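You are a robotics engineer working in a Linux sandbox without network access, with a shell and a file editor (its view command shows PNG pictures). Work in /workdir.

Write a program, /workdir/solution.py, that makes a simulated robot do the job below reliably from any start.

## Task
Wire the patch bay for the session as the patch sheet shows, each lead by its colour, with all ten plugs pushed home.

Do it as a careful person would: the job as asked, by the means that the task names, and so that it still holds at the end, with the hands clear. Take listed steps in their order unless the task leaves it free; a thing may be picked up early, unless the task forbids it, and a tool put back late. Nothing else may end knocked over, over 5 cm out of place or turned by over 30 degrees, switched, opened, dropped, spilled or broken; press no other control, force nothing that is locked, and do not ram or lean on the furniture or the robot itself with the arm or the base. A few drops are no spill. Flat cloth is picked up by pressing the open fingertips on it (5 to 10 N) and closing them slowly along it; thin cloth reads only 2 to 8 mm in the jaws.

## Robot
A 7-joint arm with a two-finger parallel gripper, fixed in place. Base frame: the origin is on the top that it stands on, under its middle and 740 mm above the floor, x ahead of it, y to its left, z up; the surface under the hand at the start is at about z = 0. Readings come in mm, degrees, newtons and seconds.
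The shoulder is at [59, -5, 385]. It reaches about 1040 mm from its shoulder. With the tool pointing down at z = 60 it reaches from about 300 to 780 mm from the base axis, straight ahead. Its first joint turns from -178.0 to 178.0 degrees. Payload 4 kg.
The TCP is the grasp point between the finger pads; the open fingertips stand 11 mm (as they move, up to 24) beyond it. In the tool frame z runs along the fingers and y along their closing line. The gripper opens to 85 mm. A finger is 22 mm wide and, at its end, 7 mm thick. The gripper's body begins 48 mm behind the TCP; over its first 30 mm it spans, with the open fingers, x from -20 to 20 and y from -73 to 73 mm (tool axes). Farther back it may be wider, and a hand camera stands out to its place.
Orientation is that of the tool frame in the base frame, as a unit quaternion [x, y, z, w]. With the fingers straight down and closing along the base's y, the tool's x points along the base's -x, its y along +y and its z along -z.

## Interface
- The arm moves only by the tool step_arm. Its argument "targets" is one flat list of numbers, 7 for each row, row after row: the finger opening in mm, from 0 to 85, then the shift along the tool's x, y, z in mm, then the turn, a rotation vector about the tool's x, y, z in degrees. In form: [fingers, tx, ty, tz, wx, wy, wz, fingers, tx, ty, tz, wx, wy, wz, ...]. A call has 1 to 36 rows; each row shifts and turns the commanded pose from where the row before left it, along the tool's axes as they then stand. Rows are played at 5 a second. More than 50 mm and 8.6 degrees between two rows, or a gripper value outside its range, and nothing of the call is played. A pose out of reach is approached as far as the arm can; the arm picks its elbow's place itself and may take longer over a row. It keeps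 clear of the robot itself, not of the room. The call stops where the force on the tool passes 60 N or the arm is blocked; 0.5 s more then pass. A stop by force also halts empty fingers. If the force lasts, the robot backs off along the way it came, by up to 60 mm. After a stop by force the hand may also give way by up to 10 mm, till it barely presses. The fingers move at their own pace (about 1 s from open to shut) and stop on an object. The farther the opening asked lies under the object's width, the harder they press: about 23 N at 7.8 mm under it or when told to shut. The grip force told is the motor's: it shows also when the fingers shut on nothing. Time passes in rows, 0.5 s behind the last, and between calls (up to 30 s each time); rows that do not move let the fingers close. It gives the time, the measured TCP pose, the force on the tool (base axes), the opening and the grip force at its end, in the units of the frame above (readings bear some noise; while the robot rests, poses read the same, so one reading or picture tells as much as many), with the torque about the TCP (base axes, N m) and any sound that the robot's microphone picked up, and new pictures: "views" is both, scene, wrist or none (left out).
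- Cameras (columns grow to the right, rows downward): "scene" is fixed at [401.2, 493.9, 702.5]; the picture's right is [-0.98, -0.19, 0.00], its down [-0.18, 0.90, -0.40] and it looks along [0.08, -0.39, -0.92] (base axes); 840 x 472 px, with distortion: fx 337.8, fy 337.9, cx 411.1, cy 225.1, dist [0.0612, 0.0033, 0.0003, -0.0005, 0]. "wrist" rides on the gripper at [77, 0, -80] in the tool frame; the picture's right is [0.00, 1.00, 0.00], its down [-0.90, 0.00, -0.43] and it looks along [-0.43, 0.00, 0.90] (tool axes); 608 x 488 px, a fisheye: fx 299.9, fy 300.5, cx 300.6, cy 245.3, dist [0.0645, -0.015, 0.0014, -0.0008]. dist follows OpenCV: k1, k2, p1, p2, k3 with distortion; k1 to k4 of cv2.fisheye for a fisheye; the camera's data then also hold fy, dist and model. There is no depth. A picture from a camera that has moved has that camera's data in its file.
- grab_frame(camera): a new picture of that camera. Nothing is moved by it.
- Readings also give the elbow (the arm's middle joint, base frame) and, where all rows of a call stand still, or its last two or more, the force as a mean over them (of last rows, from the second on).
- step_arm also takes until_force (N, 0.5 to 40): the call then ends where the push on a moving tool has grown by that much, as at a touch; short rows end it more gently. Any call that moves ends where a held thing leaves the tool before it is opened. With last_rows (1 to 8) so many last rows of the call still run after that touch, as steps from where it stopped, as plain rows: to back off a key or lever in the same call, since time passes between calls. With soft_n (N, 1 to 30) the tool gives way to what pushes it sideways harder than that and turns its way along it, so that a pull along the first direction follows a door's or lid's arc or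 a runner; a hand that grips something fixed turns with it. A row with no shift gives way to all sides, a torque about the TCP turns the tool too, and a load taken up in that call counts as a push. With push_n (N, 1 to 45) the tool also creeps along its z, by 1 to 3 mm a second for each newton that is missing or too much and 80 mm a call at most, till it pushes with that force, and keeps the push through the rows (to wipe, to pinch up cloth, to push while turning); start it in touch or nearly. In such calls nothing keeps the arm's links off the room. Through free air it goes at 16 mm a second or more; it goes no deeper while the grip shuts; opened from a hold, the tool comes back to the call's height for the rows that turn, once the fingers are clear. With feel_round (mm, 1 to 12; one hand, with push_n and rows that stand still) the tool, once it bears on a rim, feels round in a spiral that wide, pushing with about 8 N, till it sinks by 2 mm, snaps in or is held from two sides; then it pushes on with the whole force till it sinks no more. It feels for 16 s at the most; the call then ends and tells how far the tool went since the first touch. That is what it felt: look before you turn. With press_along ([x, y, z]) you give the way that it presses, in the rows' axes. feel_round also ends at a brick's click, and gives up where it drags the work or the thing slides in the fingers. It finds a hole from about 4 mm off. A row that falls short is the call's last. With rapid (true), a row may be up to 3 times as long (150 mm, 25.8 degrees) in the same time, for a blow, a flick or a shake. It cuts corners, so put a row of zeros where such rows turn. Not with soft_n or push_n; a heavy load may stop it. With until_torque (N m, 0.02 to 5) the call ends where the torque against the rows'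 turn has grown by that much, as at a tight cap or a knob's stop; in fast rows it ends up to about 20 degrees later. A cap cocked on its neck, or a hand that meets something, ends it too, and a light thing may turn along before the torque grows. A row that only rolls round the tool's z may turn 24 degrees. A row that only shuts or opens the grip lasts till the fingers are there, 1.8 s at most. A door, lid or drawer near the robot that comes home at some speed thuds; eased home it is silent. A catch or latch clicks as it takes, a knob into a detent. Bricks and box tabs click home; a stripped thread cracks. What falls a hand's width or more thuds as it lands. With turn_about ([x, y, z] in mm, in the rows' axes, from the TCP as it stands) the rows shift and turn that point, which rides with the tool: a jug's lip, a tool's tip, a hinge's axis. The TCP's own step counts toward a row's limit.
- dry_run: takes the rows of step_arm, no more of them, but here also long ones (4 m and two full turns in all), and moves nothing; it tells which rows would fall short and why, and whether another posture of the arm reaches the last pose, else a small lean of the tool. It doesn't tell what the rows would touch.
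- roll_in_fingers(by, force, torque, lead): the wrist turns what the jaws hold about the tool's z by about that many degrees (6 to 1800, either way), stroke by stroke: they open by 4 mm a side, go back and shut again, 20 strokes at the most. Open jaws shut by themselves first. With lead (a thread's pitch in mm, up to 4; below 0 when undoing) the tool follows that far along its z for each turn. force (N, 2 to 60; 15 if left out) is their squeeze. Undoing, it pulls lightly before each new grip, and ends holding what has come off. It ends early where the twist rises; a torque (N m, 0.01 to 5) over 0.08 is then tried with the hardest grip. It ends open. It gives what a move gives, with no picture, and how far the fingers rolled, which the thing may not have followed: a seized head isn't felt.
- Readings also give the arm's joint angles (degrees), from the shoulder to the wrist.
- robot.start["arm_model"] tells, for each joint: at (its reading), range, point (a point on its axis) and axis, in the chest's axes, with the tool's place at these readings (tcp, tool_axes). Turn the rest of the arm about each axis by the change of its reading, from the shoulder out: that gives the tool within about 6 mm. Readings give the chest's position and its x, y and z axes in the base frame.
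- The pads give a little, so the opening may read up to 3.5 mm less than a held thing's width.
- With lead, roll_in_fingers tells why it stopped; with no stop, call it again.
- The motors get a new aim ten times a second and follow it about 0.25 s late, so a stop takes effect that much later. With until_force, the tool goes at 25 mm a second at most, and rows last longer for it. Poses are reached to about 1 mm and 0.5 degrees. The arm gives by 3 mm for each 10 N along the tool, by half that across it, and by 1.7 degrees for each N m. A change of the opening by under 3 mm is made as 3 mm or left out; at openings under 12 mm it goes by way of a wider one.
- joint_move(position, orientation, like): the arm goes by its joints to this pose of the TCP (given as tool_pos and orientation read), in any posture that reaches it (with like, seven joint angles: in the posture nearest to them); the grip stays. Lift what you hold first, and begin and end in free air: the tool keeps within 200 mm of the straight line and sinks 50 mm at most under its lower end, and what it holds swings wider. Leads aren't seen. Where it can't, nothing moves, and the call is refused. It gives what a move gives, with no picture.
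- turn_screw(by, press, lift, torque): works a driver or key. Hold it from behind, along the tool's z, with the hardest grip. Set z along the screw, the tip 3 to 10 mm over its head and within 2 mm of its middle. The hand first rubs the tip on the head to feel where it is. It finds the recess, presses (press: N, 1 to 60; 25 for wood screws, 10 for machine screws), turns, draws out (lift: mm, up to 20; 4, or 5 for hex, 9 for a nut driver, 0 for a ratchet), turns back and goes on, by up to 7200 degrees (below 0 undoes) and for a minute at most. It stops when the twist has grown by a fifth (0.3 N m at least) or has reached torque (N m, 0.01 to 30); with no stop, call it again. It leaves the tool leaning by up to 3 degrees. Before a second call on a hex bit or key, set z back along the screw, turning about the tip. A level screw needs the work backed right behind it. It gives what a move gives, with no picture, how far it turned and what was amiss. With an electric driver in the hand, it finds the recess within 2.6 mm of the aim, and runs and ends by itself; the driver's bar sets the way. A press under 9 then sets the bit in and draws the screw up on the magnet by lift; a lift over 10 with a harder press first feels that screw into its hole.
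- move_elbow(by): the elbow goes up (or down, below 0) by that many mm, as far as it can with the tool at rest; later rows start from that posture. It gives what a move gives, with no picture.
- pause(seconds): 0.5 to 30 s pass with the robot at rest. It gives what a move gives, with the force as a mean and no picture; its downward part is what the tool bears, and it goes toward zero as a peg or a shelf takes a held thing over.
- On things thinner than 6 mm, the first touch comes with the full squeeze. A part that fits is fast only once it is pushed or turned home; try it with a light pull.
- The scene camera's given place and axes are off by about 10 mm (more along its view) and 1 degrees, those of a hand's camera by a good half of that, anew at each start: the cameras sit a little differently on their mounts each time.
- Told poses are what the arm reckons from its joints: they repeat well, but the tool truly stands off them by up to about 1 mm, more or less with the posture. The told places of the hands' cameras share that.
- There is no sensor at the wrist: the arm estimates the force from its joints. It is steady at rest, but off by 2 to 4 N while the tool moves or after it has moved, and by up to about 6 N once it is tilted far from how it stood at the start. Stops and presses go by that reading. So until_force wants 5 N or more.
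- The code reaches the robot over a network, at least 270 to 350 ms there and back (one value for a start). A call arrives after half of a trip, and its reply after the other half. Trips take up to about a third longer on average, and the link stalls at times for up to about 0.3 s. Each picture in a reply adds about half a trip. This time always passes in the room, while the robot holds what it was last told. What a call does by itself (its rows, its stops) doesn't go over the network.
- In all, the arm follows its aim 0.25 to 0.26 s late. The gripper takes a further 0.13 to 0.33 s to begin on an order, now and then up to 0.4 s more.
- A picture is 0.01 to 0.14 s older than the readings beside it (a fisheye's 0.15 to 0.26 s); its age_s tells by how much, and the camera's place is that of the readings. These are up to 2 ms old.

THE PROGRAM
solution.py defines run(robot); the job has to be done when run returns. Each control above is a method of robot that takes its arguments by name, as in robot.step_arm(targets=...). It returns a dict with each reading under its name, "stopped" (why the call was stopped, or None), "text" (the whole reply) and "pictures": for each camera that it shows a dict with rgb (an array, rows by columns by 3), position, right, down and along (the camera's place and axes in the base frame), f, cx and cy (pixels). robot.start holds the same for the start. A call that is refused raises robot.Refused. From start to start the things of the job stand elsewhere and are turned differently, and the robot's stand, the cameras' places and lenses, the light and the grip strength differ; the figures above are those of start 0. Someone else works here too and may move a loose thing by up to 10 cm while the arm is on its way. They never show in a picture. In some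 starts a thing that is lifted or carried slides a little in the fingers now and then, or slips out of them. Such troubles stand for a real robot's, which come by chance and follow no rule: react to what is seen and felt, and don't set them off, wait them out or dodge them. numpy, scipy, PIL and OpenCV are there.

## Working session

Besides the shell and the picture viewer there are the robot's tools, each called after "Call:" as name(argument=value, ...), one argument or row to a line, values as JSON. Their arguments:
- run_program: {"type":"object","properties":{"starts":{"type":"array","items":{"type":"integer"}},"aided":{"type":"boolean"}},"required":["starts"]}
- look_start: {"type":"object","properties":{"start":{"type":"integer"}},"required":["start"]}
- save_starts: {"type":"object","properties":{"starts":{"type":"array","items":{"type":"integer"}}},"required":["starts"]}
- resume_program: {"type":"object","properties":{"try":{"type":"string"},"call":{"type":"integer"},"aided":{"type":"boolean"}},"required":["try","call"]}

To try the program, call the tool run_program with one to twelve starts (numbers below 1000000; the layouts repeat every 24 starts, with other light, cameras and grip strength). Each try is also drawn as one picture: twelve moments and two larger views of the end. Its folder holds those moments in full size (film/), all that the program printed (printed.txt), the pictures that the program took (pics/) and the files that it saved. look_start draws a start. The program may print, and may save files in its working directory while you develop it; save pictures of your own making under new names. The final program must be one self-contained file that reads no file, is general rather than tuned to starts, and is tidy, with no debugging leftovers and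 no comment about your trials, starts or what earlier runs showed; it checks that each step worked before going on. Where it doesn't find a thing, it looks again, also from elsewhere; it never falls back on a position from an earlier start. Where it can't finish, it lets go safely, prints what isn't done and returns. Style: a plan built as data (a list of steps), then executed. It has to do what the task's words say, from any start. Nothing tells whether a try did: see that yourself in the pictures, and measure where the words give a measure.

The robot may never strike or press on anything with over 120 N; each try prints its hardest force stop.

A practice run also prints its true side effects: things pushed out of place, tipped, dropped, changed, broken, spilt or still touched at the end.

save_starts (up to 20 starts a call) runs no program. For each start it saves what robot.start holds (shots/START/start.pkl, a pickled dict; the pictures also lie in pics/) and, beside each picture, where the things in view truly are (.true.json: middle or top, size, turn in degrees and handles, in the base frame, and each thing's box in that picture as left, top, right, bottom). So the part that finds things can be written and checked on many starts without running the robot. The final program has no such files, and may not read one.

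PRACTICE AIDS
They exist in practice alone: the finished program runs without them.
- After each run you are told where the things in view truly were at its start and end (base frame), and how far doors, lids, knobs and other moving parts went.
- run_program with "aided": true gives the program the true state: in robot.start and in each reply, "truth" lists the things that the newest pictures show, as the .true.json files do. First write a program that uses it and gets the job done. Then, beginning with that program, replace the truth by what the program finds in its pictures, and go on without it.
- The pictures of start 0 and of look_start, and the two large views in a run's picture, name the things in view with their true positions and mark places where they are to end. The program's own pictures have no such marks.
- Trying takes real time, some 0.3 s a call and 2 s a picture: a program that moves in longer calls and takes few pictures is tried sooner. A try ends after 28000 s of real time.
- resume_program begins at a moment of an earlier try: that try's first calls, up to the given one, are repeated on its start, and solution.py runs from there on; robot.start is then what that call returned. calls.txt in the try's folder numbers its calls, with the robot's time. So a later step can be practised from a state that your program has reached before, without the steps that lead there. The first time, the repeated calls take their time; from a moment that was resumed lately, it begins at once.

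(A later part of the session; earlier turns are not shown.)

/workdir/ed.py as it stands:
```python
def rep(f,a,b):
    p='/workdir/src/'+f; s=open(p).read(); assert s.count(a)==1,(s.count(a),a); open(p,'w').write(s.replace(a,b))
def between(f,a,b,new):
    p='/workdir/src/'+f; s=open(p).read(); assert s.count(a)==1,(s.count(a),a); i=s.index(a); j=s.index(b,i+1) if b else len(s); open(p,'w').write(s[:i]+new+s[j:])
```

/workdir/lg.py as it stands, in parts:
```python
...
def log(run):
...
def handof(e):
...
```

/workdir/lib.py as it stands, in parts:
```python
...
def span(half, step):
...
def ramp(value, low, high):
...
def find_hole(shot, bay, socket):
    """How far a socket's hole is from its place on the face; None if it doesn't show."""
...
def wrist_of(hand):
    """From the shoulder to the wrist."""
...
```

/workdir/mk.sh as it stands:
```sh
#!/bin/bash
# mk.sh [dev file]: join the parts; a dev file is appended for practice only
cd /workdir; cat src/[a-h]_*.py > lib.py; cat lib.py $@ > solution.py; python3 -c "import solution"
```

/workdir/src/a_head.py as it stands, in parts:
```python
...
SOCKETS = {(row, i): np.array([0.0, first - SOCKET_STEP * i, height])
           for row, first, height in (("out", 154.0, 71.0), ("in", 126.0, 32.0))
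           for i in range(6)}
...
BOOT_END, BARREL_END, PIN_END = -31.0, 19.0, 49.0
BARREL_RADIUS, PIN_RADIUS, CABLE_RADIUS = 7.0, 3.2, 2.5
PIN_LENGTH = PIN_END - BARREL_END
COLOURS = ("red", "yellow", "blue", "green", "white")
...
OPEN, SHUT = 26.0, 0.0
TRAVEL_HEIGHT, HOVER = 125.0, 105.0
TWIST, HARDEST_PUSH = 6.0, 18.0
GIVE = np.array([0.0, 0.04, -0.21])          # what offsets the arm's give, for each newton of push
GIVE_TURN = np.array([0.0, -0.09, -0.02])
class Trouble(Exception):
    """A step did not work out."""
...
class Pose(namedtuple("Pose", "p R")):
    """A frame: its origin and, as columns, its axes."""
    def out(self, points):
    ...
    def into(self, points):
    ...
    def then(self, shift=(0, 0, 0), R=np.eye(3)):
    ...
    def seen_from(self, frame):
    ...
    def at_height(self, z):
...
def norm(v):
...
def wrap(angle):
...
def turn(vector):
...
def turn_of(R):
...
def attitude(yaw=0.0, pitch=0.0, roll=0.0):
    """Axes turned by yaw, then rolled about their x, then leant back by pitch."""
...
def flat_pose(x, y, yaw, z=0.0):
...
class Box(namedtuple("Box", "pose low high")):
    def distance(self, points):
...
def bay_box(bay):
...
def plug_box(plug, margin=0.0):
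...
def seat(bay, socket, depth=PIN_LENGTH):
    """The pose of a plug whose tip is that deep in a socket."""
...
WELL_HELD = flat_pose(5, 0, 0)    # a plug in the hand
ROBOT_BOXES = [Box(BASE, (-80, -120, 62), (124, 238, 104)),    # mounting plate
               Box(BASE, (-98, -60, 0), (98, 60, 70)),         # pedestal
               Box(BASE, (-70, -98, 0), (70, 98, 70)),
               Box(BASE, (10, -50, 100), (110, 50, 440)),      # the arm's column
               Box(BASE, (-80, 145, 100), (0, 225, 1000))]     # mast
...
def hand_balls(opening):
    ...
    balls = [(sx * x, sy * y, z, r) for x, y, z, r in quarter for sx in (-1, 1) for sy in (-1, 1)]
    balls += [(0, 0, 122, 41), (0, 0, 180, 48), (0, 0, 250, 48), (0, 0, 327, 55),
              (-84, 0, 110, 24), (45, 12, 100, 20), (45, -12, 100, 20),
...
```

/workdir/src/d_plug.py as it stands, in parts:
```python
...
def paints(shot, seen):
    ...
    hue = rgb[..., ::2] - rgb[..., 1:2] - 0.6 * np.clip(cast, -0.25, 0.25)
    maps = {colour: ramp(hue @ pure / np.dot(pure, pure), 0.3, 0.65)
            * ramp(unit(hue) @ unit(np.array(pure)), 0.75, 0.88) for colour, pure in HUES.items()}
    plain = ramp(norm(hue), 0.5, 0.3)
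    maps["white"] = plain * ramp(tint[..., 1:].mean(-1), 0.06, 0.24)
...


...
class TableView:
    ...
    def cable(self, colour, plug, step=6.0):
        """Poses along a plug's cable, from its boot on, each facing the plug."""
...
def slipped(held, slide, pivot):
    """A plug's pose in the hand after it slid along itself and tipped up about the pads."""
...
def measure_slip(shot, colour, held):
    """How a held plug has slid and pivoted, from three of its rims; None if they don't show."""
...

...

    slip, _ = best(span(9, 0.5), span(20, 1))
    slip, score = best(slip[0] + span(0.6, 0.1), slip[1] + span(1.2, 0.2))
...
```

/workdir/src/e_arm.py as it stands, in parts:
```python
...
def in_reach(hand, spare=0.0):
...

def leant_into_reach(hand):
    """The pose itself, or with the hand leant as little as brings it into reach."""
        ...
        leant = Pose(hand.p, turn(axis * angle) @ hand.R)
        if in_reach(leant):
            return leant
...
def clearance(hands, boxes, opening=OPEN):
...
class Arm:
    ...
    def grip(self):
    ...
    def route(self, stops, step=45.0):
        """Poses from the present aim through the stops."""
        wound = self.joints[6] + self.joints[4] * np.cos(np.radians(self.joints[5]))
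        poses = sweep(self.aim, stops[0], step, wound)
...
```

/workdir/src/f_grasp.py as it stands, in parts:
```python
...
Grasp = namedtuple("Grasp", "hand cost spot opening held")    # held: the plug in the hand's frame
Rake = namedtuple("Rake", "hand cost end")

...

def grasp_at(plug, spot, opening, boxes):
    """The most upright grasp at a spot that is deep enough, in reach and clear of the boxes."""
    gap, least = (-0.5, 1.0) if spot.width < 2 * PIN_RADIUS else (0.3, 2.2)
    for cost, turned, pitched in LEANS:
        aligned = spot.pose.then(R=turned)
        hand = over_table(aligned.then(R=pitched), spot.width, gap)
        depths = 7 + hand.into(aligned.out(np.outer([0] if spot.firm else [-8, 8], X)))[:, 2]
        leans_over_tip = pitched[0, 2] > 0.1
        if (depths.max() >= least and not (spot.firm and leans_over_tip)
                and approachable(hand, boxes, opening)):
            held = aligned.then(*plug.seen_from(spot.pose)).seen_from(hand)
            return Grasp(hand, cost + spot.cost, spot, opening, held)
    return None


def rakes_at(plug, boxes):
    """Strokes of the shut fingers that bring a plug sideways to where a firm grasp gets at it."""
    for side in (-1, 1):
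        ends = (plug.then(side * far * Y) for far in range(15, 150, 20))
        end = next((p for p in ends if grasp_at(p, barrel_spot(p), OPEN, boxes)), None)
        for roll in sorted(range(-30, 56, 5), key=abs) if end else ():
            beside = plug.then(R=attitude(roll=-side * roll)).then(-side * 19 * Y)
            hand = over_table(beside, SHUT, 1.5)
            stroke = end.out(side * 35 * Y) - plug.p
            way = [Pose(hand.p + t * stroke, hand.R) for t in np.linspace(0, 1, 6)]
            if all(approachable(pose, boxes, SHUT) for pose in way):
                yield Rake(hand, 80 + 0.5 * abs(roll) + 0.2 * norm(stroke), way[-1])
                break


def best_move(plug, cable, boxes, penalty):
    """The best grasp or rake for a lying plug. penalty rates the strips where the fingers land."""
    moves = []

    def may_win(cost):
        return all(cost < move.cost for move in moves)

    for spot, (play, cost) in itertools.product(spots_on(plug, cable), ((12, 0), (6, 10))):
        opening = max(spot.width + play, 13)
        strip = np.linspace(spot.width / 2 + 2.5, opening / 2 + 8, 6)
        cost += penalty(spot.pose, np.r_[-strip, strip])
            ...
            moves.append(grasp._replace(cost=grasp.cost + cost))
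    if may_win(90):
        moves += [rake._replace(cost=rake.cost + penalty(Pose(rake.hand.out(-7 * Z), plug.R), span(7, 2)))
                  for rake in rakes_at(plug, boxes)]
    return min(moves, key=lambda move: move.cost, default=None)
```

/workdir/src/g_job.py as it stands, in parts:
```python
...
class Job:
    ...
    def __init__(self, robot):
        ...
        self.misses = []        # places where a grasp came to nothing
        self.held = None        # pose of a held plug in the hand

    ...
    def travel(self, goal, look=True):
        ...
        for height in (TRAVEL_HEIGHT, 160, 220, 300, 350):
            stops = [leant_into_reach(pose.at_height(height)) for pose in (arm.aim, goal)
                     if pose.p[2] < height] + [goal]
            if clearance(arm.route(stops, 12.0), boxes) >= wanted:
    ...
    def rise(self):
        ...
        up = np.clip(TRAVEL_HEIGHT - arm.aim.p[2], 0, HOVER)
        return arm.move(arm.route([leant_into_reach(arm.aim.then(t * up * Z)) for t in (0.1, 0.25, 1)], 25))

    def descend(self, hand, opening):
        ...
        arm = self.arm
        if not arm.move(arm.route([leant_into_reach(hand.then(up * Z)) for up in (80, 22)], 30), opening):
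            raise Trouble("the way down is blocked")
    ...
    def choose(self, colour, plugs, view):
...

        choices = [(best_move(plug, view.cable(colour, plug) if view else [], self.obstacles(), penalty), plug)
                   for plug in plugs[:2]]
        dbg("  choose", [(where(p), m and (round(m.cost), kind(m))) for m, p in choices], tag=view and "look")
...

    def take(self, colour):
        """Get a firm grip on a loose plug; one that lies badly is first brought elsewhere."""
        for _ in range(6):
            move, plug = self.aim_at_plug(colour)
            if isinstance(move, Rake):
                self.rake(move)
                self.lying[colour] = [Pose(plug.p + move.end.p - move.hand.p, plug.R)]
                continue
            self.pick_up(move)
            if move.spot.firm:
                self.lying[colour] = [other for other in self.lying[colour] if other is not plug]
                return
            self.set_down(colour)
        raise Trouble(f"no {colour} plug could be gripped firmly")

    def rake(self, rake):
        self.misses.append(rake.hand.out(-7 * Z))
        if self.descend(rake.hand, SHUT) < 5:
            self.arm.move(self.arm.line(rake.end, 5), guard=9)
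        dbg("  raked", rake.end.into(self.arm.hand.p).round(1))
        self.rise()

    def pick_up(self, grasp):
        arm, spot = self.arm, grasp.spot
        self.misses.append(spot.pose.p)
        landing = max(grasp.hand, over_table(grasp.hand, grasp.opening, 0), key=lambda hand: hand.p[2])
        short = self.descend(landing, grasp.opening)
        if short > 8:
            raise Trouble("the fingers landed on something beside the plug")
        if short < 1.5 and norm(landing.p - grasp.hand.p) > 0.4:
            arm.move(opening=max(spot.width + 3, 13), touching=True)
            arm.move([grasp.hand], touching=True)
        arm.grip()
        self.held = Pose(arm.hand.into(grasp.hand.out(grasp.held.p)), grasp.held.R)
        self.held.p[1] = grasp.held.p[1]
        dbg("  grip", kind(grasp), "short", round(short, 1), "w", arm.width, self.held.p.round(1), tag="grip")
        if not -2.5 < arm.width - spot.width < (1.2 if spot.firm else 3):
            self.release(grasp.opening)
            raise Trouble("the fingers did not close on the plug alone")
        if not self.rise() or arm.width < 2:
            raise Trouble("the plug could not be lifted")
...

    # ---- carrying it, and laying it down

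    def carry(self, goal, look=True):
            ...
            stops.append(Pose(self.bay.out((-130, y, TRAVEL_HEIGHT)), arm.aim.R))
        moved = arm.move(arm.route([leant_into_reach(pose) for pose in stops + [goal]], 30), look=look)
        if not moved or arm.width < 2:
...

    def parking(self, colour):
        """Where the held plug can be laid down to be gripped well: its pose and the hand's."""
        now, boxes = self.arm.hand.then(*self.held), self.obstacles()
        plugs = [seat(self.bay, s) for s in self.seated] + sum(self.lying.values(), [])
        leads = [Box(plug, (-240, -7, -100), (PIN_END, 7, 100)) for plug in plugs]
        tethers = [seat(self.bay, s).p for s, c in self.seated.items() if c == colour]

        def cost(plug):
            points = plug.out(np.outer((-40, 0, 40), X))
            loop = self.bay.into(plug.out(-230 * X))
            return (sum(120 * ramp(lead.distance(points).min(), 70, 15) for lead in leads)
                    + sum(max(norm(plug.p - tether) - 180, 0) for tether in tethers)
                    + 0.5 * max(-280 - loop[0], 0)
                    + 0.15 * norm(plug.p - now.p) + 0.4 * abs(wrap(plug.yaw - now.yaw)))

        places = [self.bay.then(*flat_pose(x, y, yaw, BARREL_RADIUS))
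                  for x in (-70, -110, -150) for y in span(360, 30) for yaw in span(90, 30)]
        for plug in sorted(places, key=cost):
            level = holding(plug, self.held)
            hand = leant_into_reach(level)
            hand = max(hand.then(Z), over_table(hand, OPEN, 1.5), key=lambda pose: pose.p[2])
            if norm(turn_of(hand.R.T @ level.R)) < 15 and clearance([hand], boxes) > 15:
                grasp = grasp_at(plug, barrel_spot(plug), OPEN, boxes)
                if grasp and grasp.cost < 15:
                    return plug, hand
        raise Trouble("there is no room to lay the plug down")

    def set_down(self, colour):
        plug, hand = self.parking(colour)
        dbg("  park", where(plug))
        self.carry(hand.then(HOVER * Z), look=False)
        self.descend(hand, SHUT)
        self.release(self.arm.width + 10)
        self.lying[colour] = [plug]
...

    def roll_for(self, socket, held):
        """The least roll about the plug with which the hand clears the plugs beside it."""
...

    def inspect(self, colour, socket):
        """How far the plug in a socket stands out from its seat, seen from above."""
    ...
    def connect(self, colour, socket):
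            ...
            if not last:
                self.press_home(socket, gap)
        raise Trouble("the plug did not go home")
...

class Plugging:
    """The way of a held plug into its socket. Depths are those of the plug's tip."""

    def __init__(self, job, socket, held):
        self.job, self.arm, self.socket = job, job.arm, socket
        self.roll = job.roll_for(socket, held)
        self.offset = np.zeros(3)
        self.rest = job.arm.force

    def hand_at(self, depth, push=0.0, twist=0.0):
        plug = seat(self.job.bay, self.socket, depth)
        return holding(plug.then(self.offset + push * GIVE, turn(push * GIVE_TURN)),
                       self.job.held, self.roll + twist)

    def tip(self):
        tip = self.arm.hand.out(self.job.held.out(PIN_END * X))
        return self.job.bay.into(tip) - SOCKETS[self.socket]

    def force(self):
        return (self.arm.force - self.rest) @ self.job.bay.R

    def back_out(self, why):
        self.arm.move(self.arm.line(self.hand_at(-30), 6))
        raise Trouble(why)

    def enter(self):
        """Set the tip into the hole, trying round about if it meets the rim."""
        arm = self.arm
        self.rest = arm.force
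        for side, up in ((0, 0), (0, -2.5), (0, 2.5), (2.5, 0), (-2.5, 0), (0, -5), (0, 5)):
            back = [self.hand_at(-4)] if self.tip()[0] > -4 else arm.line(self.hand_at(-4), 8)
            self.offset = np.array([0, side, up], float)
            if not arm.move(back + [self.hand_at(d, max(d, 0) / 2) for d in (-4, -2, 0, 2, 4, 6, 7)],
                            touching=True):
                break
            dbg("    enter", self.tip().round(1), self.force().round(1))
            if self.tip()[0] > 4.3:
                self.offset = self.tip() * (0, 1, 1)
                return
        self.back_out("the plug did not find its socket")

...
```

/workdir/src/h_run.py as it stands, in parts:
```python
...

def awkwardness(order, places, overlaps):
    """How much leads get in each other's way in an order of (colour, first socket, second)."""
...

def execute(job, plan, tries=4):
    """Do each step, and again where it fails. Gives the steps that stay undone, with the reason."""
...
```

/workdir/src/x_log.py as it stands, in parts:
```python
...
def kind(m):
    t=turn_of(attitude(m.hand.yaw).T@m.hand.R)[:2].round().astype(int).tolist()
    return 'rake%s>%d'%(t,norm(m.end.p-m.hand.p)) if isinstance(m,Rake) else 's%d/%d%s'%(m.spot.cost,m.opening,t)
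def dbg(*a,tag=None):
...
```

View /workdir/v/a.png

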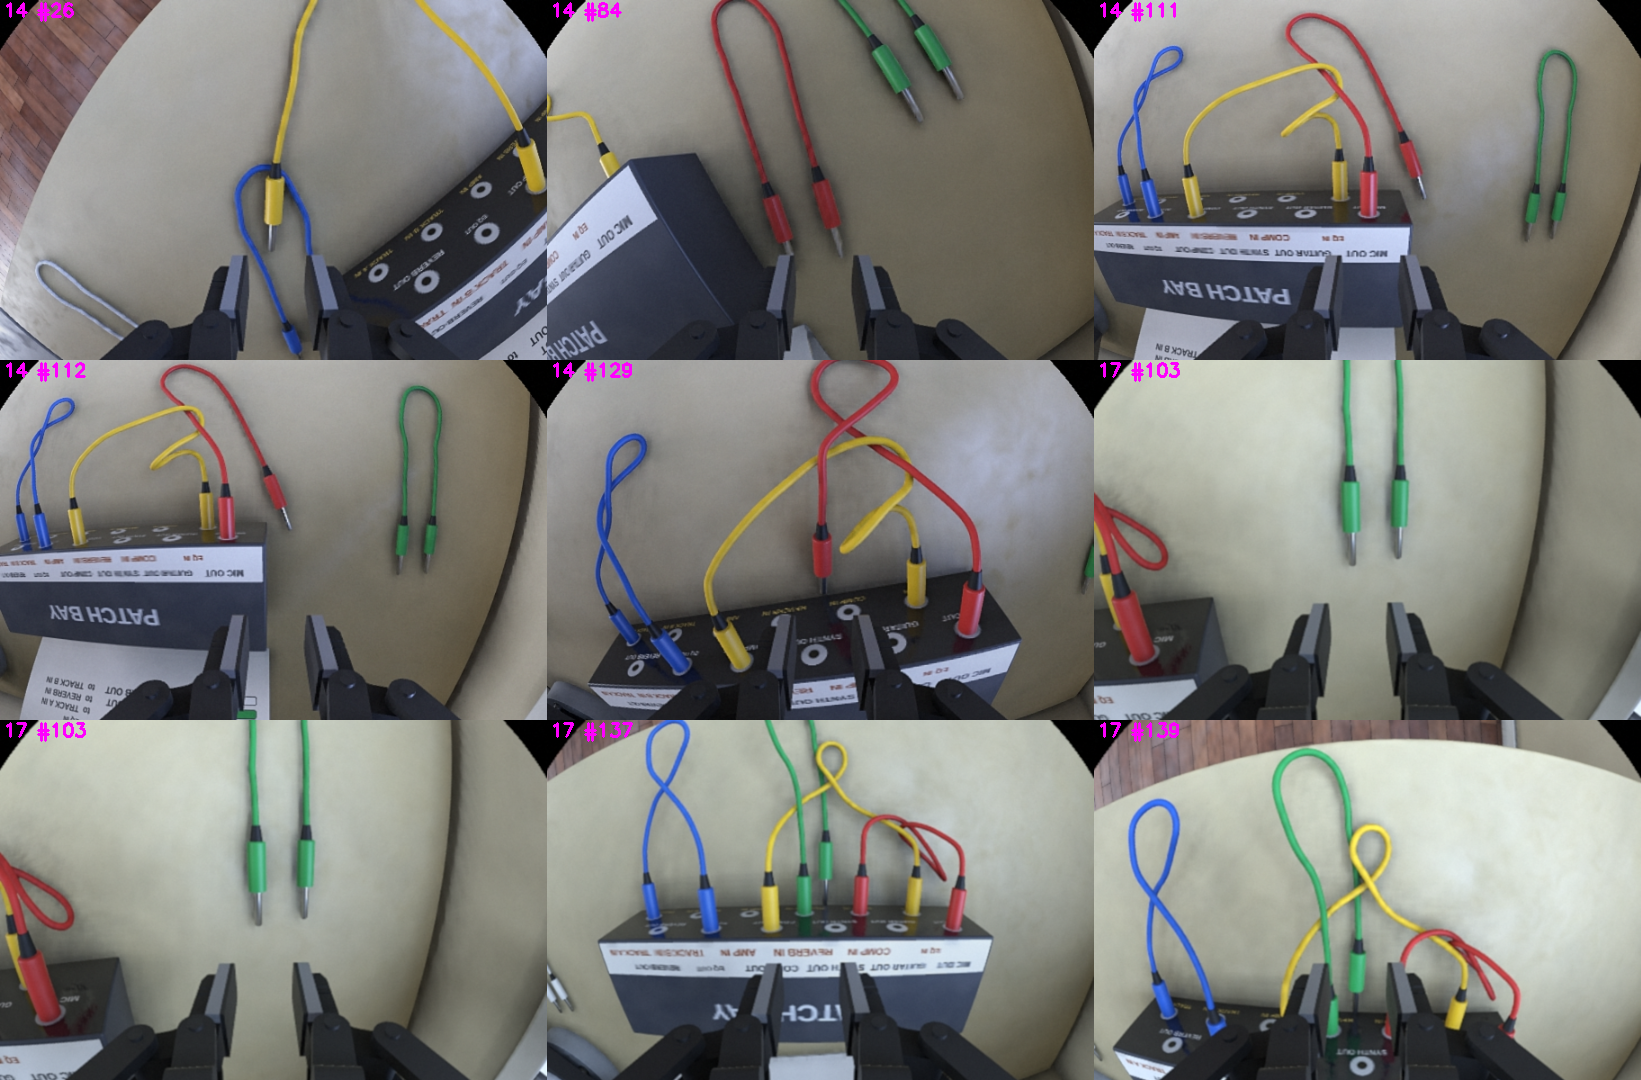

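```bash
cd /workdir && python3 - <<'EOF'
from ed import *
# floor is no lead
rep('d_plug.py','''    maps = {colour: ramp(hue @ pure / np.dot(pure, pure), 0.3, 0.65)
''','''    maps = {colour: ramp(hue @ pure / np.dot(pure, pure), 0.3, 0.65)
            * ramp((tint[..., ::2] - tint[..., 1:2]) @ pure / np.dot(pure, pure), 0.15, 0.35)
''')
rep('d_plug.py','best(span(9, 0.5), span(20, 1))','best(span(16, 0.5), span(20, 1))')
between('f_grasp.py','def grasp_at','def best_move','''def grasp_at(plug, spot, opening, boxes):
    """The most upright grasp at a spot that is deep enough, in reach and clear of the boxes."""
    least = 2.2 if spot.width > 2 * CABLE_RADIUS else 0.8
    for cost, turned, pitched in LEANS:
        aligned = spot.pose.then(R=turned)
        hand = over_table(aligned.then(R=pitched), spot.width)
        depths = 7 + hand.into(aligned.out(np.outer([0] if spot.firm else [-8, 8], X)))[:, 2]
        leans_over_tip = pitched[0, 2] > 0.1
        if (depths.max() >= least and not (spot.firm and leans_over_tip)
                and approachable(hand, boxes, opening)):
            if depths.min() < 4.5:    # a shallow grasp needs the fingertips right on the table
                hand = over_table(hand, spot.width, -0.8)
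            held = aligned.then(*plug.seen_from(spot.pose)).seen_from(hand)
            return Grasp(hand, cost + spot.cost, spot, opening, held)
    return None


def firm_grasp(plug, boxes):
    return grasp_at(plug, barrel_spot(plug), OPEN, boxes)


def rakes_at(plug, side, boxes, area):
    """Strokes of the shut fingers that bring a plug sideways to where a firm grasp gets at it."""
    way, rolls = [], range(-30, 56, 5)
    for far in range(0, 140, 15):
        moved = plug.then(side * far * Y)
        hands = ((roll, over_table(moved.then(R=attitude(roll=-side * roll)).then(-side * 19 * Y), SHUT, 1.5))
                 for roll in sorted(rolls, key=abs))
        roll, hand = next((pair for pair in hands if approachable(pair[1], boxes, SHUT)), (0, None))
        if hand is None or area.distance(moved.p) > max(area.distance(plug.p), 0):
            return
        way, rolls = way + [hand], range(roll - 10, roll + 11, 5)
        left = moved.then(-side * 12 * Y)
        grasp = far >= 30 and firm_grasp(left, boxes)
        if grasp:
            yield Rake(way[0], 75 + grasp.cost + 0.1 * abs(far - 60), way[1:], left)


def roll_for(bay, socket, held, seated):
    """The least roll about a held plug that is in reach and clear of seated plugs, and its gap."""
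    boxes = [plug_box(seat(bay, s)) for s in seated if s != socket] + ROBOT_BOXES

    def gap(roll):
        hands = [holding(seat(bay, socket), held, roll + twist) for twist in (-TWIST, TWIST)]
        return min(clearance(hands, boxes, 19), 1.0) if all(map(in_reach, hands)) else -50.0

    roll = max(span(36, 3), key=lambda roll: gap(roll) - 0.01 * abs(roll))
    return roll, gap(roll)


''')
rep('f_grasp.py','"hand cost end")','"hand cost stroke plug")       # plug: where it comes to lie')
rep('f_grasp.py','def best_move(plug, cable, boxes, penalty):','def best_move(plug, cable, boxes, area, penalty):')
rep('f_grasp.py','for rake in rakes_at(plug, boxes)]','for side in (-1, 1) for rake in rakes_at(plug, side, boxes, area)]')
rep('f_grasp.py','if may_win(90):','if may_win(80):')
rep('g_job.py','''        choices = [(best_move(plug, view.cable(colour, plug) if view else [], self.obstacles(), penalty), plug)
''','''        boxes, area = self.obstacles(), Box(self.bay, (-160, -380, -1000), (200, 380, 1000))
        choices = [(best_move(plug, view.cable(colour, plug) if view else [], boxes, area, penalty), plug)
''')
between('g_job.py','    def take(self','    # ---- carrying it','''    def take(self, colour):
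        """Get a firm grip on a loose plug; one that lies badly is first brought elsewhere."""
        for round_ in range(6):
            move, plug = self.aim_at_plug(colour)
            if isinstance(move, Rake):
                self.rake(move)
                self.lying[colour] = [move.plug]
                continue
            short = self.pick_up(move)
            if move.spot.firm and short < 2 + round_:
                self.misses.pop()
                self.lying[colour] = [other for other in self.lying[colour] if other is not plug]
                return
            self.set_down(colour)
        raise Trouble(f"no {colour} plug could be gripped firmly")

    def rake(self, rake):
        self.misses.append(rake.hand.out(-7 * Z))
        if self.descend(rake.hand, SHUT) < 5:
            self.arm.move(rake.stroke, guard=12)
        dbg("  raked", rake.stroke[-1].into(self.arm.hand.p).round(1))
        self.rise()

    def pick_up(self, grasp):
        """Grip and lift: how far short of the table the fingers had landed."""
        arm, spot = self.arm, grasp.spot
        self.misses.append(spot.pose.p)
        landing = max(grasp.hand, over_table(grasp.hand, grasp.opening, 0), key=lambda hand: hand.p[2])
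        short = self.descend(landing, grasp.opening)
        if short > 8:
            raise Trouble("the fingers landed on something beside the plug")
        if short < 1.5 and norm(landing.p - grasp.hand.p) > 0.4:
            arm.move(opening=max(spot.width + 3, 13), touching=True)
            arm.move([grasp.hand], touching=True)
        arm.grip()
        self.held = Pose(arm.hand.into(grasp.hand.out(grasp.held.p)), grasp.held.R)
        self.held.p[1] = grasp.held.p[1]
        dbg("  grip", kind(grasp), "short", round(short, 1), "w", arm.width, self.held.p.round(1), tag="grip")
        if not -2.5 < arm.width - spot.width < (1.2 if spot.firm else 3):
            self.release(grasp.opening)
            raise Trouble("the fingers did not close on the plug alone")
        if not self.rise() or arm.width < 2:
            raise Trouble("the plug could not be lifted")
        return short

''')
between('g_job.py','    def parking(self','    def set_down','''    def parking(self, colour):
        """Where the held plug can be laid down to be gripped well: its pose and the hand's."""
        now, boxes = self.arm.hand.then(*self.held), self.obstacles()
        tethers = [seat(self.bay, s).p for s, c in self.seated.items() if c == colour]
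        leads = [Box(plug, (-240, -7, -50), (PIN_END, 7, 50)) for plug in sum(self.lying.values(), [])]
        for lead in set(self.seated.values()):
            ys = [SOCKETS[s][1] for s, c in self.seated.items() if c == lead]
            leads += [Box(self.bay, (-240, min(ys) - 7, -50), (0, max(ys) + 7, 50))] * len(ys)

        def bother(plug):
            points = plug.out(np.outer((-80, -40, 0, 40), X))
            overhang = -280 - self.bay.into(plug.out(-230 * X))[0]
            return (sum(90 * ramp(lead.distance(points).min(), 60, 10) for lead in leads)
                    + sum(max(norm(plug.p - tether) - 130, 0) for tether in tethers)
                    + 0.5 * max(overhang, 0)
                    + 0.2 * norm(plug.p - now.p) + 0.4 * abs(wrap(plug.yaw - now.yaw)))

        places = [self.bay.then(*flat_pose(x, y, yaw, BARREL_RADIUS))
                  for x in (-70, -95, -120, -150) for y in span(360, 20) for yaw in span(75, 25)]
        least, best = np.inf, None
        for plug in itertools.takewhile(lambda plug: bother(plug) < least, sorted(places, key=bother)):
            level = holding(plug, self.held)
            hand = leant_into_reach(level, 8)
            hand = max(hand.then(Z), over_table(hand, OPEN, 1.5), key=lambda pose: pose.p[2])
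            grasp = (norm(turn_of(hand.R.T @ level.R)) < 20 and clearance([hand], boxes) > 10
                     and firm_grasp(plug, boxes))
            if grasp and grasp.cost < 25 and bother(plug) + 2 * grasp.cost < least:
                least, best = bother(plug) + 2 * grasp.cost, (plug, hand)
        if best is None:
            raise Trouble("there is no room to lay the plug down")
        return best

''')
rep('e_arm.py','def leant_into_reach(hand):','def leant_into_reach(hand, spare=0.0):')
rep('e_arm.py','if in_reach(leant):','if in_reach(leant, spare):')
between('g_job.py','    def roll_for(self','    def inspect(self','''    def check_grip(self, shot, colour, socket):
        """Allow for how the plug has moved in the fingers; it is gripped anew if that is too much."""
        slip = measure_slip(shot, colour, self.held)
        dbg("  slip", slip if slip is None else slip.round(1))
        if slip is None and socket in self.regripped:
            return
        if slip is not None:
            self.held = slipped(self.held, *slip)
            room = clearance([holding(seat(self.bay, socket), self.held)], [bay_box(self.bay)])
            if abs(slip[0]) < 9 and abs(slip[1]) < 14 and room > -2:
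                return
        self.regripped.add(socket)
        raise Trouble("the plug sits badly in the fingers")

    def insert(self, colour, socket):
        arm = self.arm
        for _ in range(3):
            self.carry(self.bay_view(-75, SOCKETS[socket][1], 150))
            if self.check_bay(arm.shot()):
                break
        else:
            raise Trouble("the bay is not where it was")
        plugging = Plugging(self, colour, socket, self.held)
        way = [leant_into_reach(plugging.hand_at(-30).at_height(TRAVEL_HEIGHT)), plugging.hand_at(-25)]
        if not arm.move(arm.route(way, 15), look=True) or arm.width < 2:
            raise Trouble("the plug was lost or caught before its socket")
        shot = arm.shot()
        hole = find_hole(shot, self.bay, socket)
        dbg("  hole", hole if hole is None else hole[1:].round(1), "roll", plugging.roll, tag="standoff")
        if hole is not None:
            self.bay = self.bay.then(hole * Y)
        self.check_grip(shot, colour, socket)
        plugging.enter()
        plugging.push()

    def press_home(self, colour, socket, gap):
        """Grip a plug that stands out of its socket anew, and push it on."""
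        arm = self.arm
        plugging = Plugging(self, colour, socket, WELL_HELD)
        hand = holding(seat(self.bay, socket, PIN_LENGTH - gap), WELL_HELD, plugging.roll)
        if not self.travel(hand.then(HOVER * Z), look=False) or self.descend(hand, 21) > 3:
            raise Trouble("the fingers did not get round the plug")
        plugging.rest = arm.force
        arm.grip()
        if abs(arm.width - 2 * BARREL_RADIUS) > 2:
            self.release(21)
            raise Trouble("the fingers did not close on the plug")
        self.held = WELL_HELD
        plugging.push()

''')
rep('g_job.py','self.press_home(socket, gap)','self.press_home(colour, socket, gap)')
rep('g_job.py','''        self.held = None        # pose''','''        self.regripped = set()  # sockets whose plug had to be gripped anew
        self.held = None        # pose''')
between('g_job.py','class Plugging',None,'''class Plugging:
    """The way of a held plug into its socket. Depths are those of the plug's tip."""

    def __init__(self, job, colour, socket, held):
        self.job, self.arm, self.colour, self.socket = job, job.arm, colour, socket
        self.roll, _ = roll_for(job.bay, socket, held, job.seated)
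        self.offset = np.zeros(3)
        self.rest = job.arm.force

    def hand_at(self, depth, push=0.0, twist=0.0):
        plug = seat(self.job.bay, self.socket, depth)
        return holding(plug.then(self.offset + push * GIVE, turn(push * GIVE_TURN)),
                       self.job.held, self.roll + twist)

    def rocked(self, hand, angles):
        """The hand's pose, turned about the socket's mouth."""
        mouth = self.job.bay.then(SOCKETS[self.socket])
        return mouth.then(R=turn(angles)).then(*hand.seen_from(mouth))

    def tip(self):
        tip = self.arm.hand.out(self.job.held.out(PIN_END * X))
        return self.job.bay.into(tip) - SOCKETS[self.socket]

    def force(self):
        return (self.arm.force - self.rest) @ self.job.bay.R

    def back_out(self, why):
        self.arm.move(self.arm.line(self.hand_at(-30), 6))
        self.job.seated.pop(self.socket, None)
        raise Trouble(why)

    def enter(self):
        """Set the tip into the hole, trying round about if it meets the rim."""
        arm = self.arm
        self.rest = arm.force
        for side, up in ((0, 0), (0, -2.5), (0, 2.5), (2.5, 0), (-2.5, 0), (0, -5), (0, 5)):
            back = arm.line(self.hand_at(-7), 8)
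            self.offset = np.array([0, side, up], float)
            ahead = [self.hand_at(depth, np.clip(depth / 2, 0, 3)) for depth in range(-6, 11, 2)]
            if not arm.move(back + ahead, touching=True):
                break
            dbg("    enter", self.tip().round(1), self.force().round(1))
            if self.tip()[0] > 5.7:
                self.offset = self.tip() * (0, 1, 1)
                return
        self.back_out("the plug did not find its socket")

    def stroke(self, start, end, rock):
        """Push on from one aimed depth to another, twisting, and rocking by so many degrees."""
        poses = []
        count = 16 if rock else 8 if end - start > 10 else 4
        for k, depth in enumerate(np.linspace(start, end, count + 1)[1:], 1):
            push = np.interp(depth, (10, 18, 30, 44), (3, 6, 11, 16))
            hand = self.hand_at(depth, push, TWIST * np.sin(k * np.pi / 2))
            poses.append(self.rocked(hand, rock * np.sin(k * np.pi / 4) * (Y if k <= 8 else Z / 2)))
        return self.arm.move(poses, touching=True)

    def push(self):
        """Work the plug in till it snaps home or won't go on, and let it go there."""
        arm, job = self.arm, self.job
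        arm.sounds, stalls = "", 0
        aimed = depth = self.tip()[0]
        for _ in range(10):
            moved = self.stroke(aimed, depth + PUSH_AHEAD, 2.5 * stalls)
            aimed, gained, depth = depth + PUSH_AHEAD, self.tip()[0] - depth, self.tip()[0]
            force = self.force()
            dbg("    push", self.tip().round(1), force.round(1), stalls, arm.sounds.split())
            stalls += gained < 2
            if not moved or "snap" in arm.sounds or stalls > 2 or depth > PIN_LENGTH + 9:
                break
            self.offset += 0.15 * (force - np.clip(force, -2, 2)) * (0, 1, 1)
        at_stop = self.socket in job.seated and stalls > 2 and depth > PIN_LENGTH
        if "snap" in arm.sounds or at_stop:
            job.home.add(self.socket)
        elif depth < 20 and arm.width > 2:
            self.back_out("the plug jammed in its socket")
        job.seated[self.socket] = self.colour
        arm.move(arm.line(self.hand_at(depth), 4), touching=True)
        job.release(21)


''')
rep('a_head.py','TWIST, HARDEST_PUSH = 6.0, 18.0\n','TWIST = 6.0\nPUSH_AHEAD = 15.0                            # aiming so far ahead of a plug pushes with about 16 N\n')
between('h_run.py','def awkwardness','def execute','''def awkwardness(order, places, overlaps, tightness):
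    """How much leads get in each other's way in an order of (colour, first socket, second)."""
    cost, seated = 0.0, []
    for k, (colour, *sockets) in enumerate(order):
        x, y = places[colour]
        low, high = sorted((y, SOCKETS[sockets[0]][1]))
        cost += 0.003 * (high - low) - 0.0005 * y * (len(order) - k)
        cost += 5 * (sockets[0][0] == "out" and x < 0 and high - low < 80)    # over its own plug
        for later, *_ in order[k + 1:]:
            cost += 6 * ((later, colour) in overlaps)                         # drawn from under it
            cost += 2 * (low < places[later][1] < high)                       # towed across it
        for other in seated:
            cost += (1 + (other[0] == "out")) * (low < SOCKETS[other][1] < high)
            cost += 5 * (x < 0 and abs(SOCKETS[other][1] - y) < 80)           # buried by its lead
        for socket in sockets:
            cost += tightness(socket, frozenset(s for s in seated if s[0] == "out" != socket[0]
                                                and abs(s[1] - socket[1] - 0.5) < 2))
            seated.append(socket)
    return cost


def wiring_plan(job):
    """Connect lead after lead in the handiest order; then go over all plugs once more."""
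    @functools.lru_cache(None)
    def tightness(socket, above):
        roll, gap = roll_for(job.bay, socket, WELL_HELD, above)
        return (roll != 0) + 2 * (gap < 0) + 100 * (gap < -6)

    places = {colour: np.mean([job.bay.into(plug.p)[:2] for plug in job.lying.get(colour) or [job.bay]], 0)
              for colour in COLOURS}
    orders = (order for colours in itertools.permutations(COLOURS) for order in itertools.product(
        *([(c, *pair) for pair in itertools.permutations(job.wiring[c])] for c in colours)))
    order = min(orders, key=lambda order: awkwardness(order, places, job.overlaps, tightness))
    steps = [Step("connect", colour, socket) for colour, *sockets in order for socket in sockets]
    return steps + sorted(steps, key=lambda step: step.socket) + [Step("withdraw")]


''')
rep('x_log.py','norm(m.end.p-m.hand.p)','norm(m.stroke[-1].p-m.hand.p)')
EOF
./mk.sh src/x_log.py && python3 - <<'EOF'
from lg import *
for r in ('014_start0','014_start7','014_start17'):
    L=log(r); bay=Pose(*L[20]['bay'])
    print([(s[1],[a[1] for a in ab],*np.round(roll_for(bay,s,WELL_HELD,ab),1).tolist()) for s,ab in [(('in',i),[('out',k) for k in ks]) for i,ks in ((0,[0]),(0,[1]),(0,[0,1]),(1,[1]),(1,[1,3]),(1,[0,3]),(2,[3]),(2,[1,3]),(4,[4]),(4,[5]),(4,[3,5]),(5,[5]))]])
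EOF
python3 t15.py; grep -h -A2 "=====" runs/014*/dbg.txt | grep -A2 "green ('out', 1)" | grep choose | head -12
```

```text
[(0, [0], 30.0, 1.0), (0, [1], 36.0, -0.8), (0, [0, 1], 36.0, -0.8), (1, [1], 30.0, 1.0), (1, [1, 3], 18.0, -4.6), (1, [0, 3], 0.0, 1.0), (2, [3], -27.0, 0.9), (2, [1, 3], 36.0, -0.8), (4, [4], 30.0, 1.0), (4, [5], -30.0, 1.0), (4, [3, 5], 36.0, -0.8), (5, [5], 30.0, 1.0)]
[(0, [0], 30.0, 1.0), (0, [1], 36.0, -0.8), (0, [0, 1], 36.0, -0.8), (1, [1], 30.0, 1.0), (1, [1, 3], 18.0, -4.6), (1, [0, 3], 0.0, 1.0), (2, [3], 36.0, -0.8), (2, [1, 3], 36.0, -0.8), (4, [4], 30.0, 1.0), (4, [5], -30.0, 1.0), (4, [3, 5], 36.0, -0.8), (5, [5], -36.0, -0.8)]
[(0, [0], 30.0, 1.0), (0, [1], 36.0, -0.8), (0, [0, 1], 36.0, -0.8), (1, [1], 30.0, 1.0), (1, [1, 3], 18.0, -4.6), (1, [0, 3], 0.0, 1.0), (2, [3], 36.0, -0.8), (2, [1, 3], 36.0, -0.8), (4, [4], 30.0, 1.0), (4, [5], -30.0, 1.0), (4, [3, 5], 36.0, -0.8), (5, [5], 30.0, 1.0)]
0 Ro0 133,293,-17 [9,0] | Go1 0,321,8 s50/26[18,5] | Yo3 2,-252,24  | Bi5 240,-331,-14 [0,-25] | Wi4 25,-427,21 [0,-10] 0.7
1 Ro0 78,273,10 [6,-5] | Go1 151,333,-4 [18,0] | Yo3 -54,-212,-7  | Bi5 -5,-304,-6 [0,-15] | Wi4 -37,-403,-5 [0,-20] 1.0
2 Ro0 37,266,13 [3,0] | Go1 -30,330,19 [18,0] | Yo3 151,-264,11 [0,-15] | Bi5 48,-305,-4 [-3,0] | Wi4 31,-398,9 [0,-25] 0.4
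3 Ro0 -35,225,14  | Go1 0,342,14 [18,0] | Yo3 99,-268,15 [-6,0] | Bi5 190,-325,17 rake[-30,0]>90 | Wi4 23,-431,15 [0,-20] 1.3
4 Ri1 -82,171,-2 [3,0] | Go1 -55,319,30 rake[30,0]>45 | Yo3 -86,-207,-3  | Bi5 72,-256,-28 [6,-5] | Wi4 98,-418,-12 [0,-25] 0.7
5 Go1 45,348,45 rake[30,0]>120 | Ri1 NONE0 | Yo3 -7,-223,1 [0,-10] | Bi5 132,-245,4 [-6,0] | Wi4 118,-401,28 [0,-20] 0.5
6 Ro0 59,276,-16 [15,0] | Go1 168,297,23 [18,0] | Yo3 3,-271,-16 [-3,0] | Bi5 6,-309,-18 [0,-10] | Wi4 -82,-388,-28 [0,-10] 0.8
7 Ro0 90,255,-7 s110/18[12,5] | Go1 182,304,-1 rake[25,0]>105 | Yo3 125,-303,-17 [-9,0] | Bi5 18,-316,-14 [-3,0] | Wi4 -24,-425,-20 [0,-10] 1.8
8 Ro0 NONE2 | Go1 107,357,-10 rake[35,0]>91 | Yo3 -6,-239,-13 [0,-15] | Bi5 134,-283,16 [-9,0] | Wi4 125,-376,24 s50/26[0,-35] 2.3
9 Ri1 -72,136,6  | Go1 146,336,1 [18,0] | Yo3 0,-226,9 [0,-15] | Bi5 139,-340,27 s50/26[-18,-5] | Wi4 -44,-430,32 [-3,-10] 0.7
10 Ro0 -1,252,13 [3,-20] | Go1 83,345,6 [12,0] | Yo3 26,-282,150 [15,5] | Bi5 82,-314,2 [0,-25] | Wi4 -23,-453,24 [0,-15] 1.1
11 Ri1 -91,153,40  | Go1 49,369,2 rake[35,0]>91 | Yo3 33,-266,4  | Bi5 180,-332,-17 [0,-25] | Wi4 3,-418,23 [-3,0] 1.4
12 Ro0 3,273,3 [9,0] | Go1 19,318,1 [18,0] | Yo3 155,-211,3  | Bi5 52,-311,1  | Wi4 42,-425,41 [0,-10] 1.2
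13 Ro0 172,214,17  | Go1 110,339,-4 rake[30,0]>60 | Yo3 35,-243,8 [9,0] | Bi5 -3,-323,4  | Wi4 124,-420,0 [0,-25] 0.6
14 Ro0 81,270,-9 [6,0] | Go1 7,365,5 rake[30,0]>90 | Yo3 -72,-142,-28  | Bi5 38,-273,-22 [0,-5] | Wi4 -45,-395,9 [-3,0] 1.8
15 Ro0 131,258,8 [6,5] | Go1 -31,322,-3 [18,0] | Yo3 -2,-226,2 [0,-15] | Bi5 -8,-313,-6 [-3,-10] | Wi4 -33,-394,5 [0,-20] 0.3
16 Ro0 18,278,14 [9,0] | Go1 -47,345,41 rake[30,0]>120 | Yo3 -19,-227,10 [3,0] | Bi5 91,-276,4 [-3,-5] | Wi4 -23,-387,-26  1.8
17 Ro0 107,226,23 s110/18[3,0] | Go1 -88,276,6 rake[30,0]>135 | Yo3 11,-252,20 [3,0] | Bi5 193,-290,-18 [-3,-10] | Wi4 135,-437,14 [0,-20] 1.1
18 Go1 192,247,12 [6,0] | Ro0 -21,268,-24 [12,0] | Yo3 -97,-183,-15  | Bi5 -102,-282,-15  | Wi4 63,-339,-50 [0,-25] 0.0
19 Ri1 -105,155,-3  | Go1 51,331,-2 [18,0] | Yo3 -117,-164,0  | Bi5 -1,-303,4 [-6,0] | Wi4 -3,-426,2 [-3,-15] 0.3
20 Ri1 -108,185,-2 [9,0] | Go1 28,304,-15 s50/26[18,5] | Yo3 -58,-220,2  | Bi5 168,-253,-24 [-6,0] | Wi4 127,-349,1 [0,-25] 0.7
21 Ri1 -79,196,17 [6,0] | Go1 27,318,15 rake[30,0]>45 | Yo3 -78,-148,-9  | Bi5 3,-289,-10 [-3,0] | Wi4 23,-372,29 [-18,0] 0.8
22 Ro0 145,269,14 [3,0] | Go1 66,366,-19 rake[30,0]>105 | Yo3 -90,-199,23  | Bi5 -84,-306,-4  | Wi4 -75,-431,37 [-3,-10] 0.5
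23 Ro0 6,258,-9 [12,0] | Go1 65,376,9 rake[35,0]>106 | Yo3 24,-254,-6 [6,-5] | Bi5 25,-292,-1 [-3,0] | Wi4 149,-335,-19 [0,-25] 2.1
#9 30s   choose [((1, 324, 5), (92, 's50/26[18, 5]')), ((-3, 363, 5), (150, 's110/18[27, 0]'))]
#10 37s   choose [((-2, 364, 5), (150, 's110/18[27, 0]')), ((2, 325, 6), (185, 's50/20[18, 5]'))]
#44 122s   choose [((-110, 90, 60), (0, 's0/26[0, 0]'))]
#45 124s   choose [((-149, 126, 59), (0, 's0/26[0, 0]')), ((-105, 90, 49), (0, 's0/26[0, 0]'))]
#223 616s   choose [((20, 376, 7), None), ((17, 400, 0), None)]
#224 620s   choose [((21, 377, 8), None), ((16, 400, -1), None)]
#243 713s   choose [((17, 400, 1), None), ((20, 376, 7), None)]
#244 717s   choose [((21, 377, 8), None), ((17, 400, 0), None)]
#263 809s   choose [((17, 400, 1), None), ((21, 376, 7), None)]
#264 813s   choose [((21, 378, 8), None), ((17, 400, -1), None)]
#281 875s   choose [((17, 400, 0), None), ((21, 376, 6), (240, 's110/18[27, 0]'))]
#282 877s   choose [((17, 401, 0), None), ((21, 377, 6), None)]
```

```bash
cd /workdir && python3 - <<'EOF'
from ed import *
rep('a_head.py','balls += [(0, 0, 122, 41),','balls += [(0, 0, 45, 12), (0, 0, 122, 41),')
rep('f_grasp.py','''        hands = [holding(seat(bay, socket), held, roll + twist) for twist in (-TWIST, TWIST)]
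        return min(clearance(hands, boxes, 19), 1.0) if all(map(in_reach, hands)) else -50.0
''','''        hands = [holding(seat(bay, socket), held, roll + twist) for twist in (0, -TWIST, TWIST)]
        return min(clearance(hands, boxes, 19), 1.0) if in_reach(hands[0], 8) else -50.0
''')
EOF
./mk.sh src/x_log.py && python3 - <<'EOF'
from lg import *
for r in ('014_start0','014_start7','014_start17'):
    L=log(r); bay=Pose(*L[20]['bay'])
    print([(s[1],[a[1] for a in ab],*np.round(roll_for(bay,s,WELL_HELD,ab),1).tolist()) for s,ab in [(('in',i),[('out',k) for k in ks]) for i,ks in ((0,[0]),(0,[1]),(0,[0,1]),(1,[1]),(1,[1,3]),(2,[3]),(2,[1,3]),(4,[4]),(4,[5]),(4,[3,5]),(5,[5]))]])
    for n,e in enumerate(L):
        if e.get('step')==('green',('in',2)) and abs(bay.into(handof(e).p)[2]-32)<8 and e['width']<15: print(n,round(norm(wrist_of(handof(e)))),round(e['joint angles'][3]),round(turn_of(bay.R.T@handof(e).R)[0]),end='; ')
    print()
EOF
python3 t15.py | sed -E 's/ -?[0-9]+,-?[0-9]+,-?[0-9]+ [^|]*//g' | tr '\n' ';'; python3 sm.py 014_start17 128:137
```

```text
[(0, [0], 30.0, 1.0), (0, [1], 9.0, -9.3), (0, [0, 1], 15.0, -9.3), (1, [1], 30.0, 1.0), (1, [1, 3], 18.0, -4.6), (2, [3], -30.0, 1.0), (2, [1, 3], -18.0, -4.6), (4, [4], 30.0, 1.0), (4, [5], -30.0, 1.0), (4, [3, 5], -18.0, -4.6), (5, [5], 30.0, 1.0)]
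68 596 72 0; 69 576 77 0; 70 563 80 1; 71 563 81 0; 72 559 82 0; 73 558 82 0; 
[(0, [0], 30.0, 1.0), (0, [1], 9.0, -9.3), (0, [0, 1], 15.0, -9.3), (1, [1], 30.0, 1.0), (1, [1, 3], 18.0, -4.6), (2, [3], -27.0, 0.9), (2, [1, 3], -18.0, -4.6), (4, [4], 30.0, 1.0), (4, [5], -30.0, 1.0), (4, [3, 5], -18.0, -4.6), (5, [5], 27.0, 0.9)]
223 706 33 25; 235 724 21 -27; 236 719 25 -27; 237 703 35 -25; 238 703 35 -25; 239 700 36 -25; 240 701 36 -25; 241 699 37 -25; 
[(0, [0], 30.0, 1.0), (0, [1], 9.0, -9.3), (0, [0, 1], 15.0, -9.3), (1, [1], 30.0, 1.0), (1, [1, 3], 18.0, -4.6), (2, [3], -27.0, 0.9), (2, [1, 3], -18.0, -4.6), (4, [4], 30.0, 1.0), (4, [5], -30.0, 1.0), (4, [3, 5], -18.0, -4.6), (5, [5], 30.0, 1.0)]
111 401 115 0; 129 729 15 -27; 130 721 22 -27; 131 703 34 -25; 132 701 34 -25; 133 701 35 -26; 134 699 36 -25; 
0 Yo3| Ro0| Gi2| Bi5| Wi4;1 Yo3| Ro0| Gi2| Bi5| Wi4;2 Yo3| Ro0| Gi2| Bi5| Wi4;3 Yo3| Ro0| Gi2| Bi5| Wi4;4 Ri1| Yo3| Gi2| Bi5| Wi4;5 Yo3| Ri1 NONE0 | Gi2| Bi5| Wi4;6 Yo3| Ro0| Gi2| Bi5| Wi4;7 Yo3| Ro0| Go1| Bi5| Wi4;8 Yo3| Ro0 NONE2 | Gi2| Bi5| Wi4;9 Ri1| Yo3| Gi2| Bi5| Wi4;10 Yo3| Ro0| Gi2| Bi5| Wi4;11 Ri1| Yo3| Gi2| Bi5| Wi4;12 Yo3| Ro0| Gi2| Bi5| Wi4;13 Yo3| Ro0| Gi2| Bi5| Wi4;14 Yo3| Ro0| Gi2| Bi5| Wi4;15 Yo3| Ro0| Gi2| Bi5| Wi4;16 Yo3| Ro0| Gi2| Bi5| Wi4;17 Yo3| Ro0| Gi2| Bi5| Wi4;18 Yo3| Gi2| Ro0| Bi5| Wi4;19 Ri1| Yo3| Gi2| Bi5| Wi4;20 Ri1| Yo3| Gi2| Bi5| Wi4;21 Ri1| Yo3| Gi2| Bi5| Wi4;22 Yo3| Ro0| Gi2| Bi5| Wi4;23 Yo3| Ro0| Gi2| Bi5| Wi4;128 bay [-0.5 -0.2] 0.0 2
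128 slip [-0. -1.2]
129 hole [-0.5 -0. ] roll -27.0
129 slip [-0.2 0.6]
130 enter [ 6.7 -0.2 -0.2] [-2.4 -1.2 -1.4]
131 push [19.8 -0.4 -0.9] [-14.7 0.3 -2.8] []
132 push [28.3 -0.4 -0.6] [-10.5 0.4 -1.1] []
133 push [31. -0.2 -0.4] [-12.8 0.6 -0.5] [snap]
137 gap 0.5260056107956337
137 ===== green (out,1)
137 choose [((-49,36,1),(118,s50/20[13,-24]))]
```

```bash
cd /workdir && python3 - <<'EOF'
from ed import *
rep('f_grasp.py','''        hands = [holding(seat(bay, socket), held, roll + twist) for twist in (0, -TWIST, TWIST)]
        return min(clearance(hands, boxes, 19), 1.0) if in_reach(hands[0], 8) else -50.0
''','''        if not in_reach(holding(seat(bay, socket, -5), held, roll)):
            return -50.0
        hands = [holding(seat(bay, socket), held, roll + twist) for twist in (-TWIST, TWIST)]
        return min(clearance(hands, boxes, 19), 1.0)
''')
rep('g_job.py','''        way = [leant_into_reach(plugging.hand_at(-30).at_height(TRAVEL_HEIGHT)), plugging.hand_at(-25)]
        if not arm.move(arm.route(way, 15), look=True) or arm.width < 2:''','''        way = [plugging.hand_at(-30).at_height(TRAVEL_HEIGHT), plugging.hand_at(-25)]
        if not arm.move(arm.route(way, 15), look=True) or arm.width < 2:''')
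rep('e_arm.py','''        wound = self.joints[6]''','''        stops = [leant_into_reach(stop) for stop in stops]
        wound = self.joints[6]''')
rep('g_job.py','arm.route([leant_into_reach(arm.aim.then(t * up * Z)) for t in (0.1, 0.25, 1)], 25)','arm.route([arm.aim.then(t * up * Z) for t in (0.1, 0.25, 1)], 25)')
rep('g_job.py','arm.route([leant_into_reach(hand.then(up * Z)) for up in (80, 22)], 30)','arm.route([hand.then(up * Z) for up in (80, 22)], 30)')
rep('g_job.py','arm.route([leant_into_reach(pose) for pose in stops + [goal]], 30)','arm.route(stops + [goal], 30)')
rep('g_job.py','''            stops = [leant_into_reach(pose.at_height(height)) for pose in (arm.aim, goal)
                     if pose.p[2] < height] + [goal]''','''            stops = [pose.at_height(height) for pose in (arm.aim, goal) if pose.p[2] < height] + [goal]''')
EOF
./mk.sh src/x_log.py
```

```text
(no output)
```

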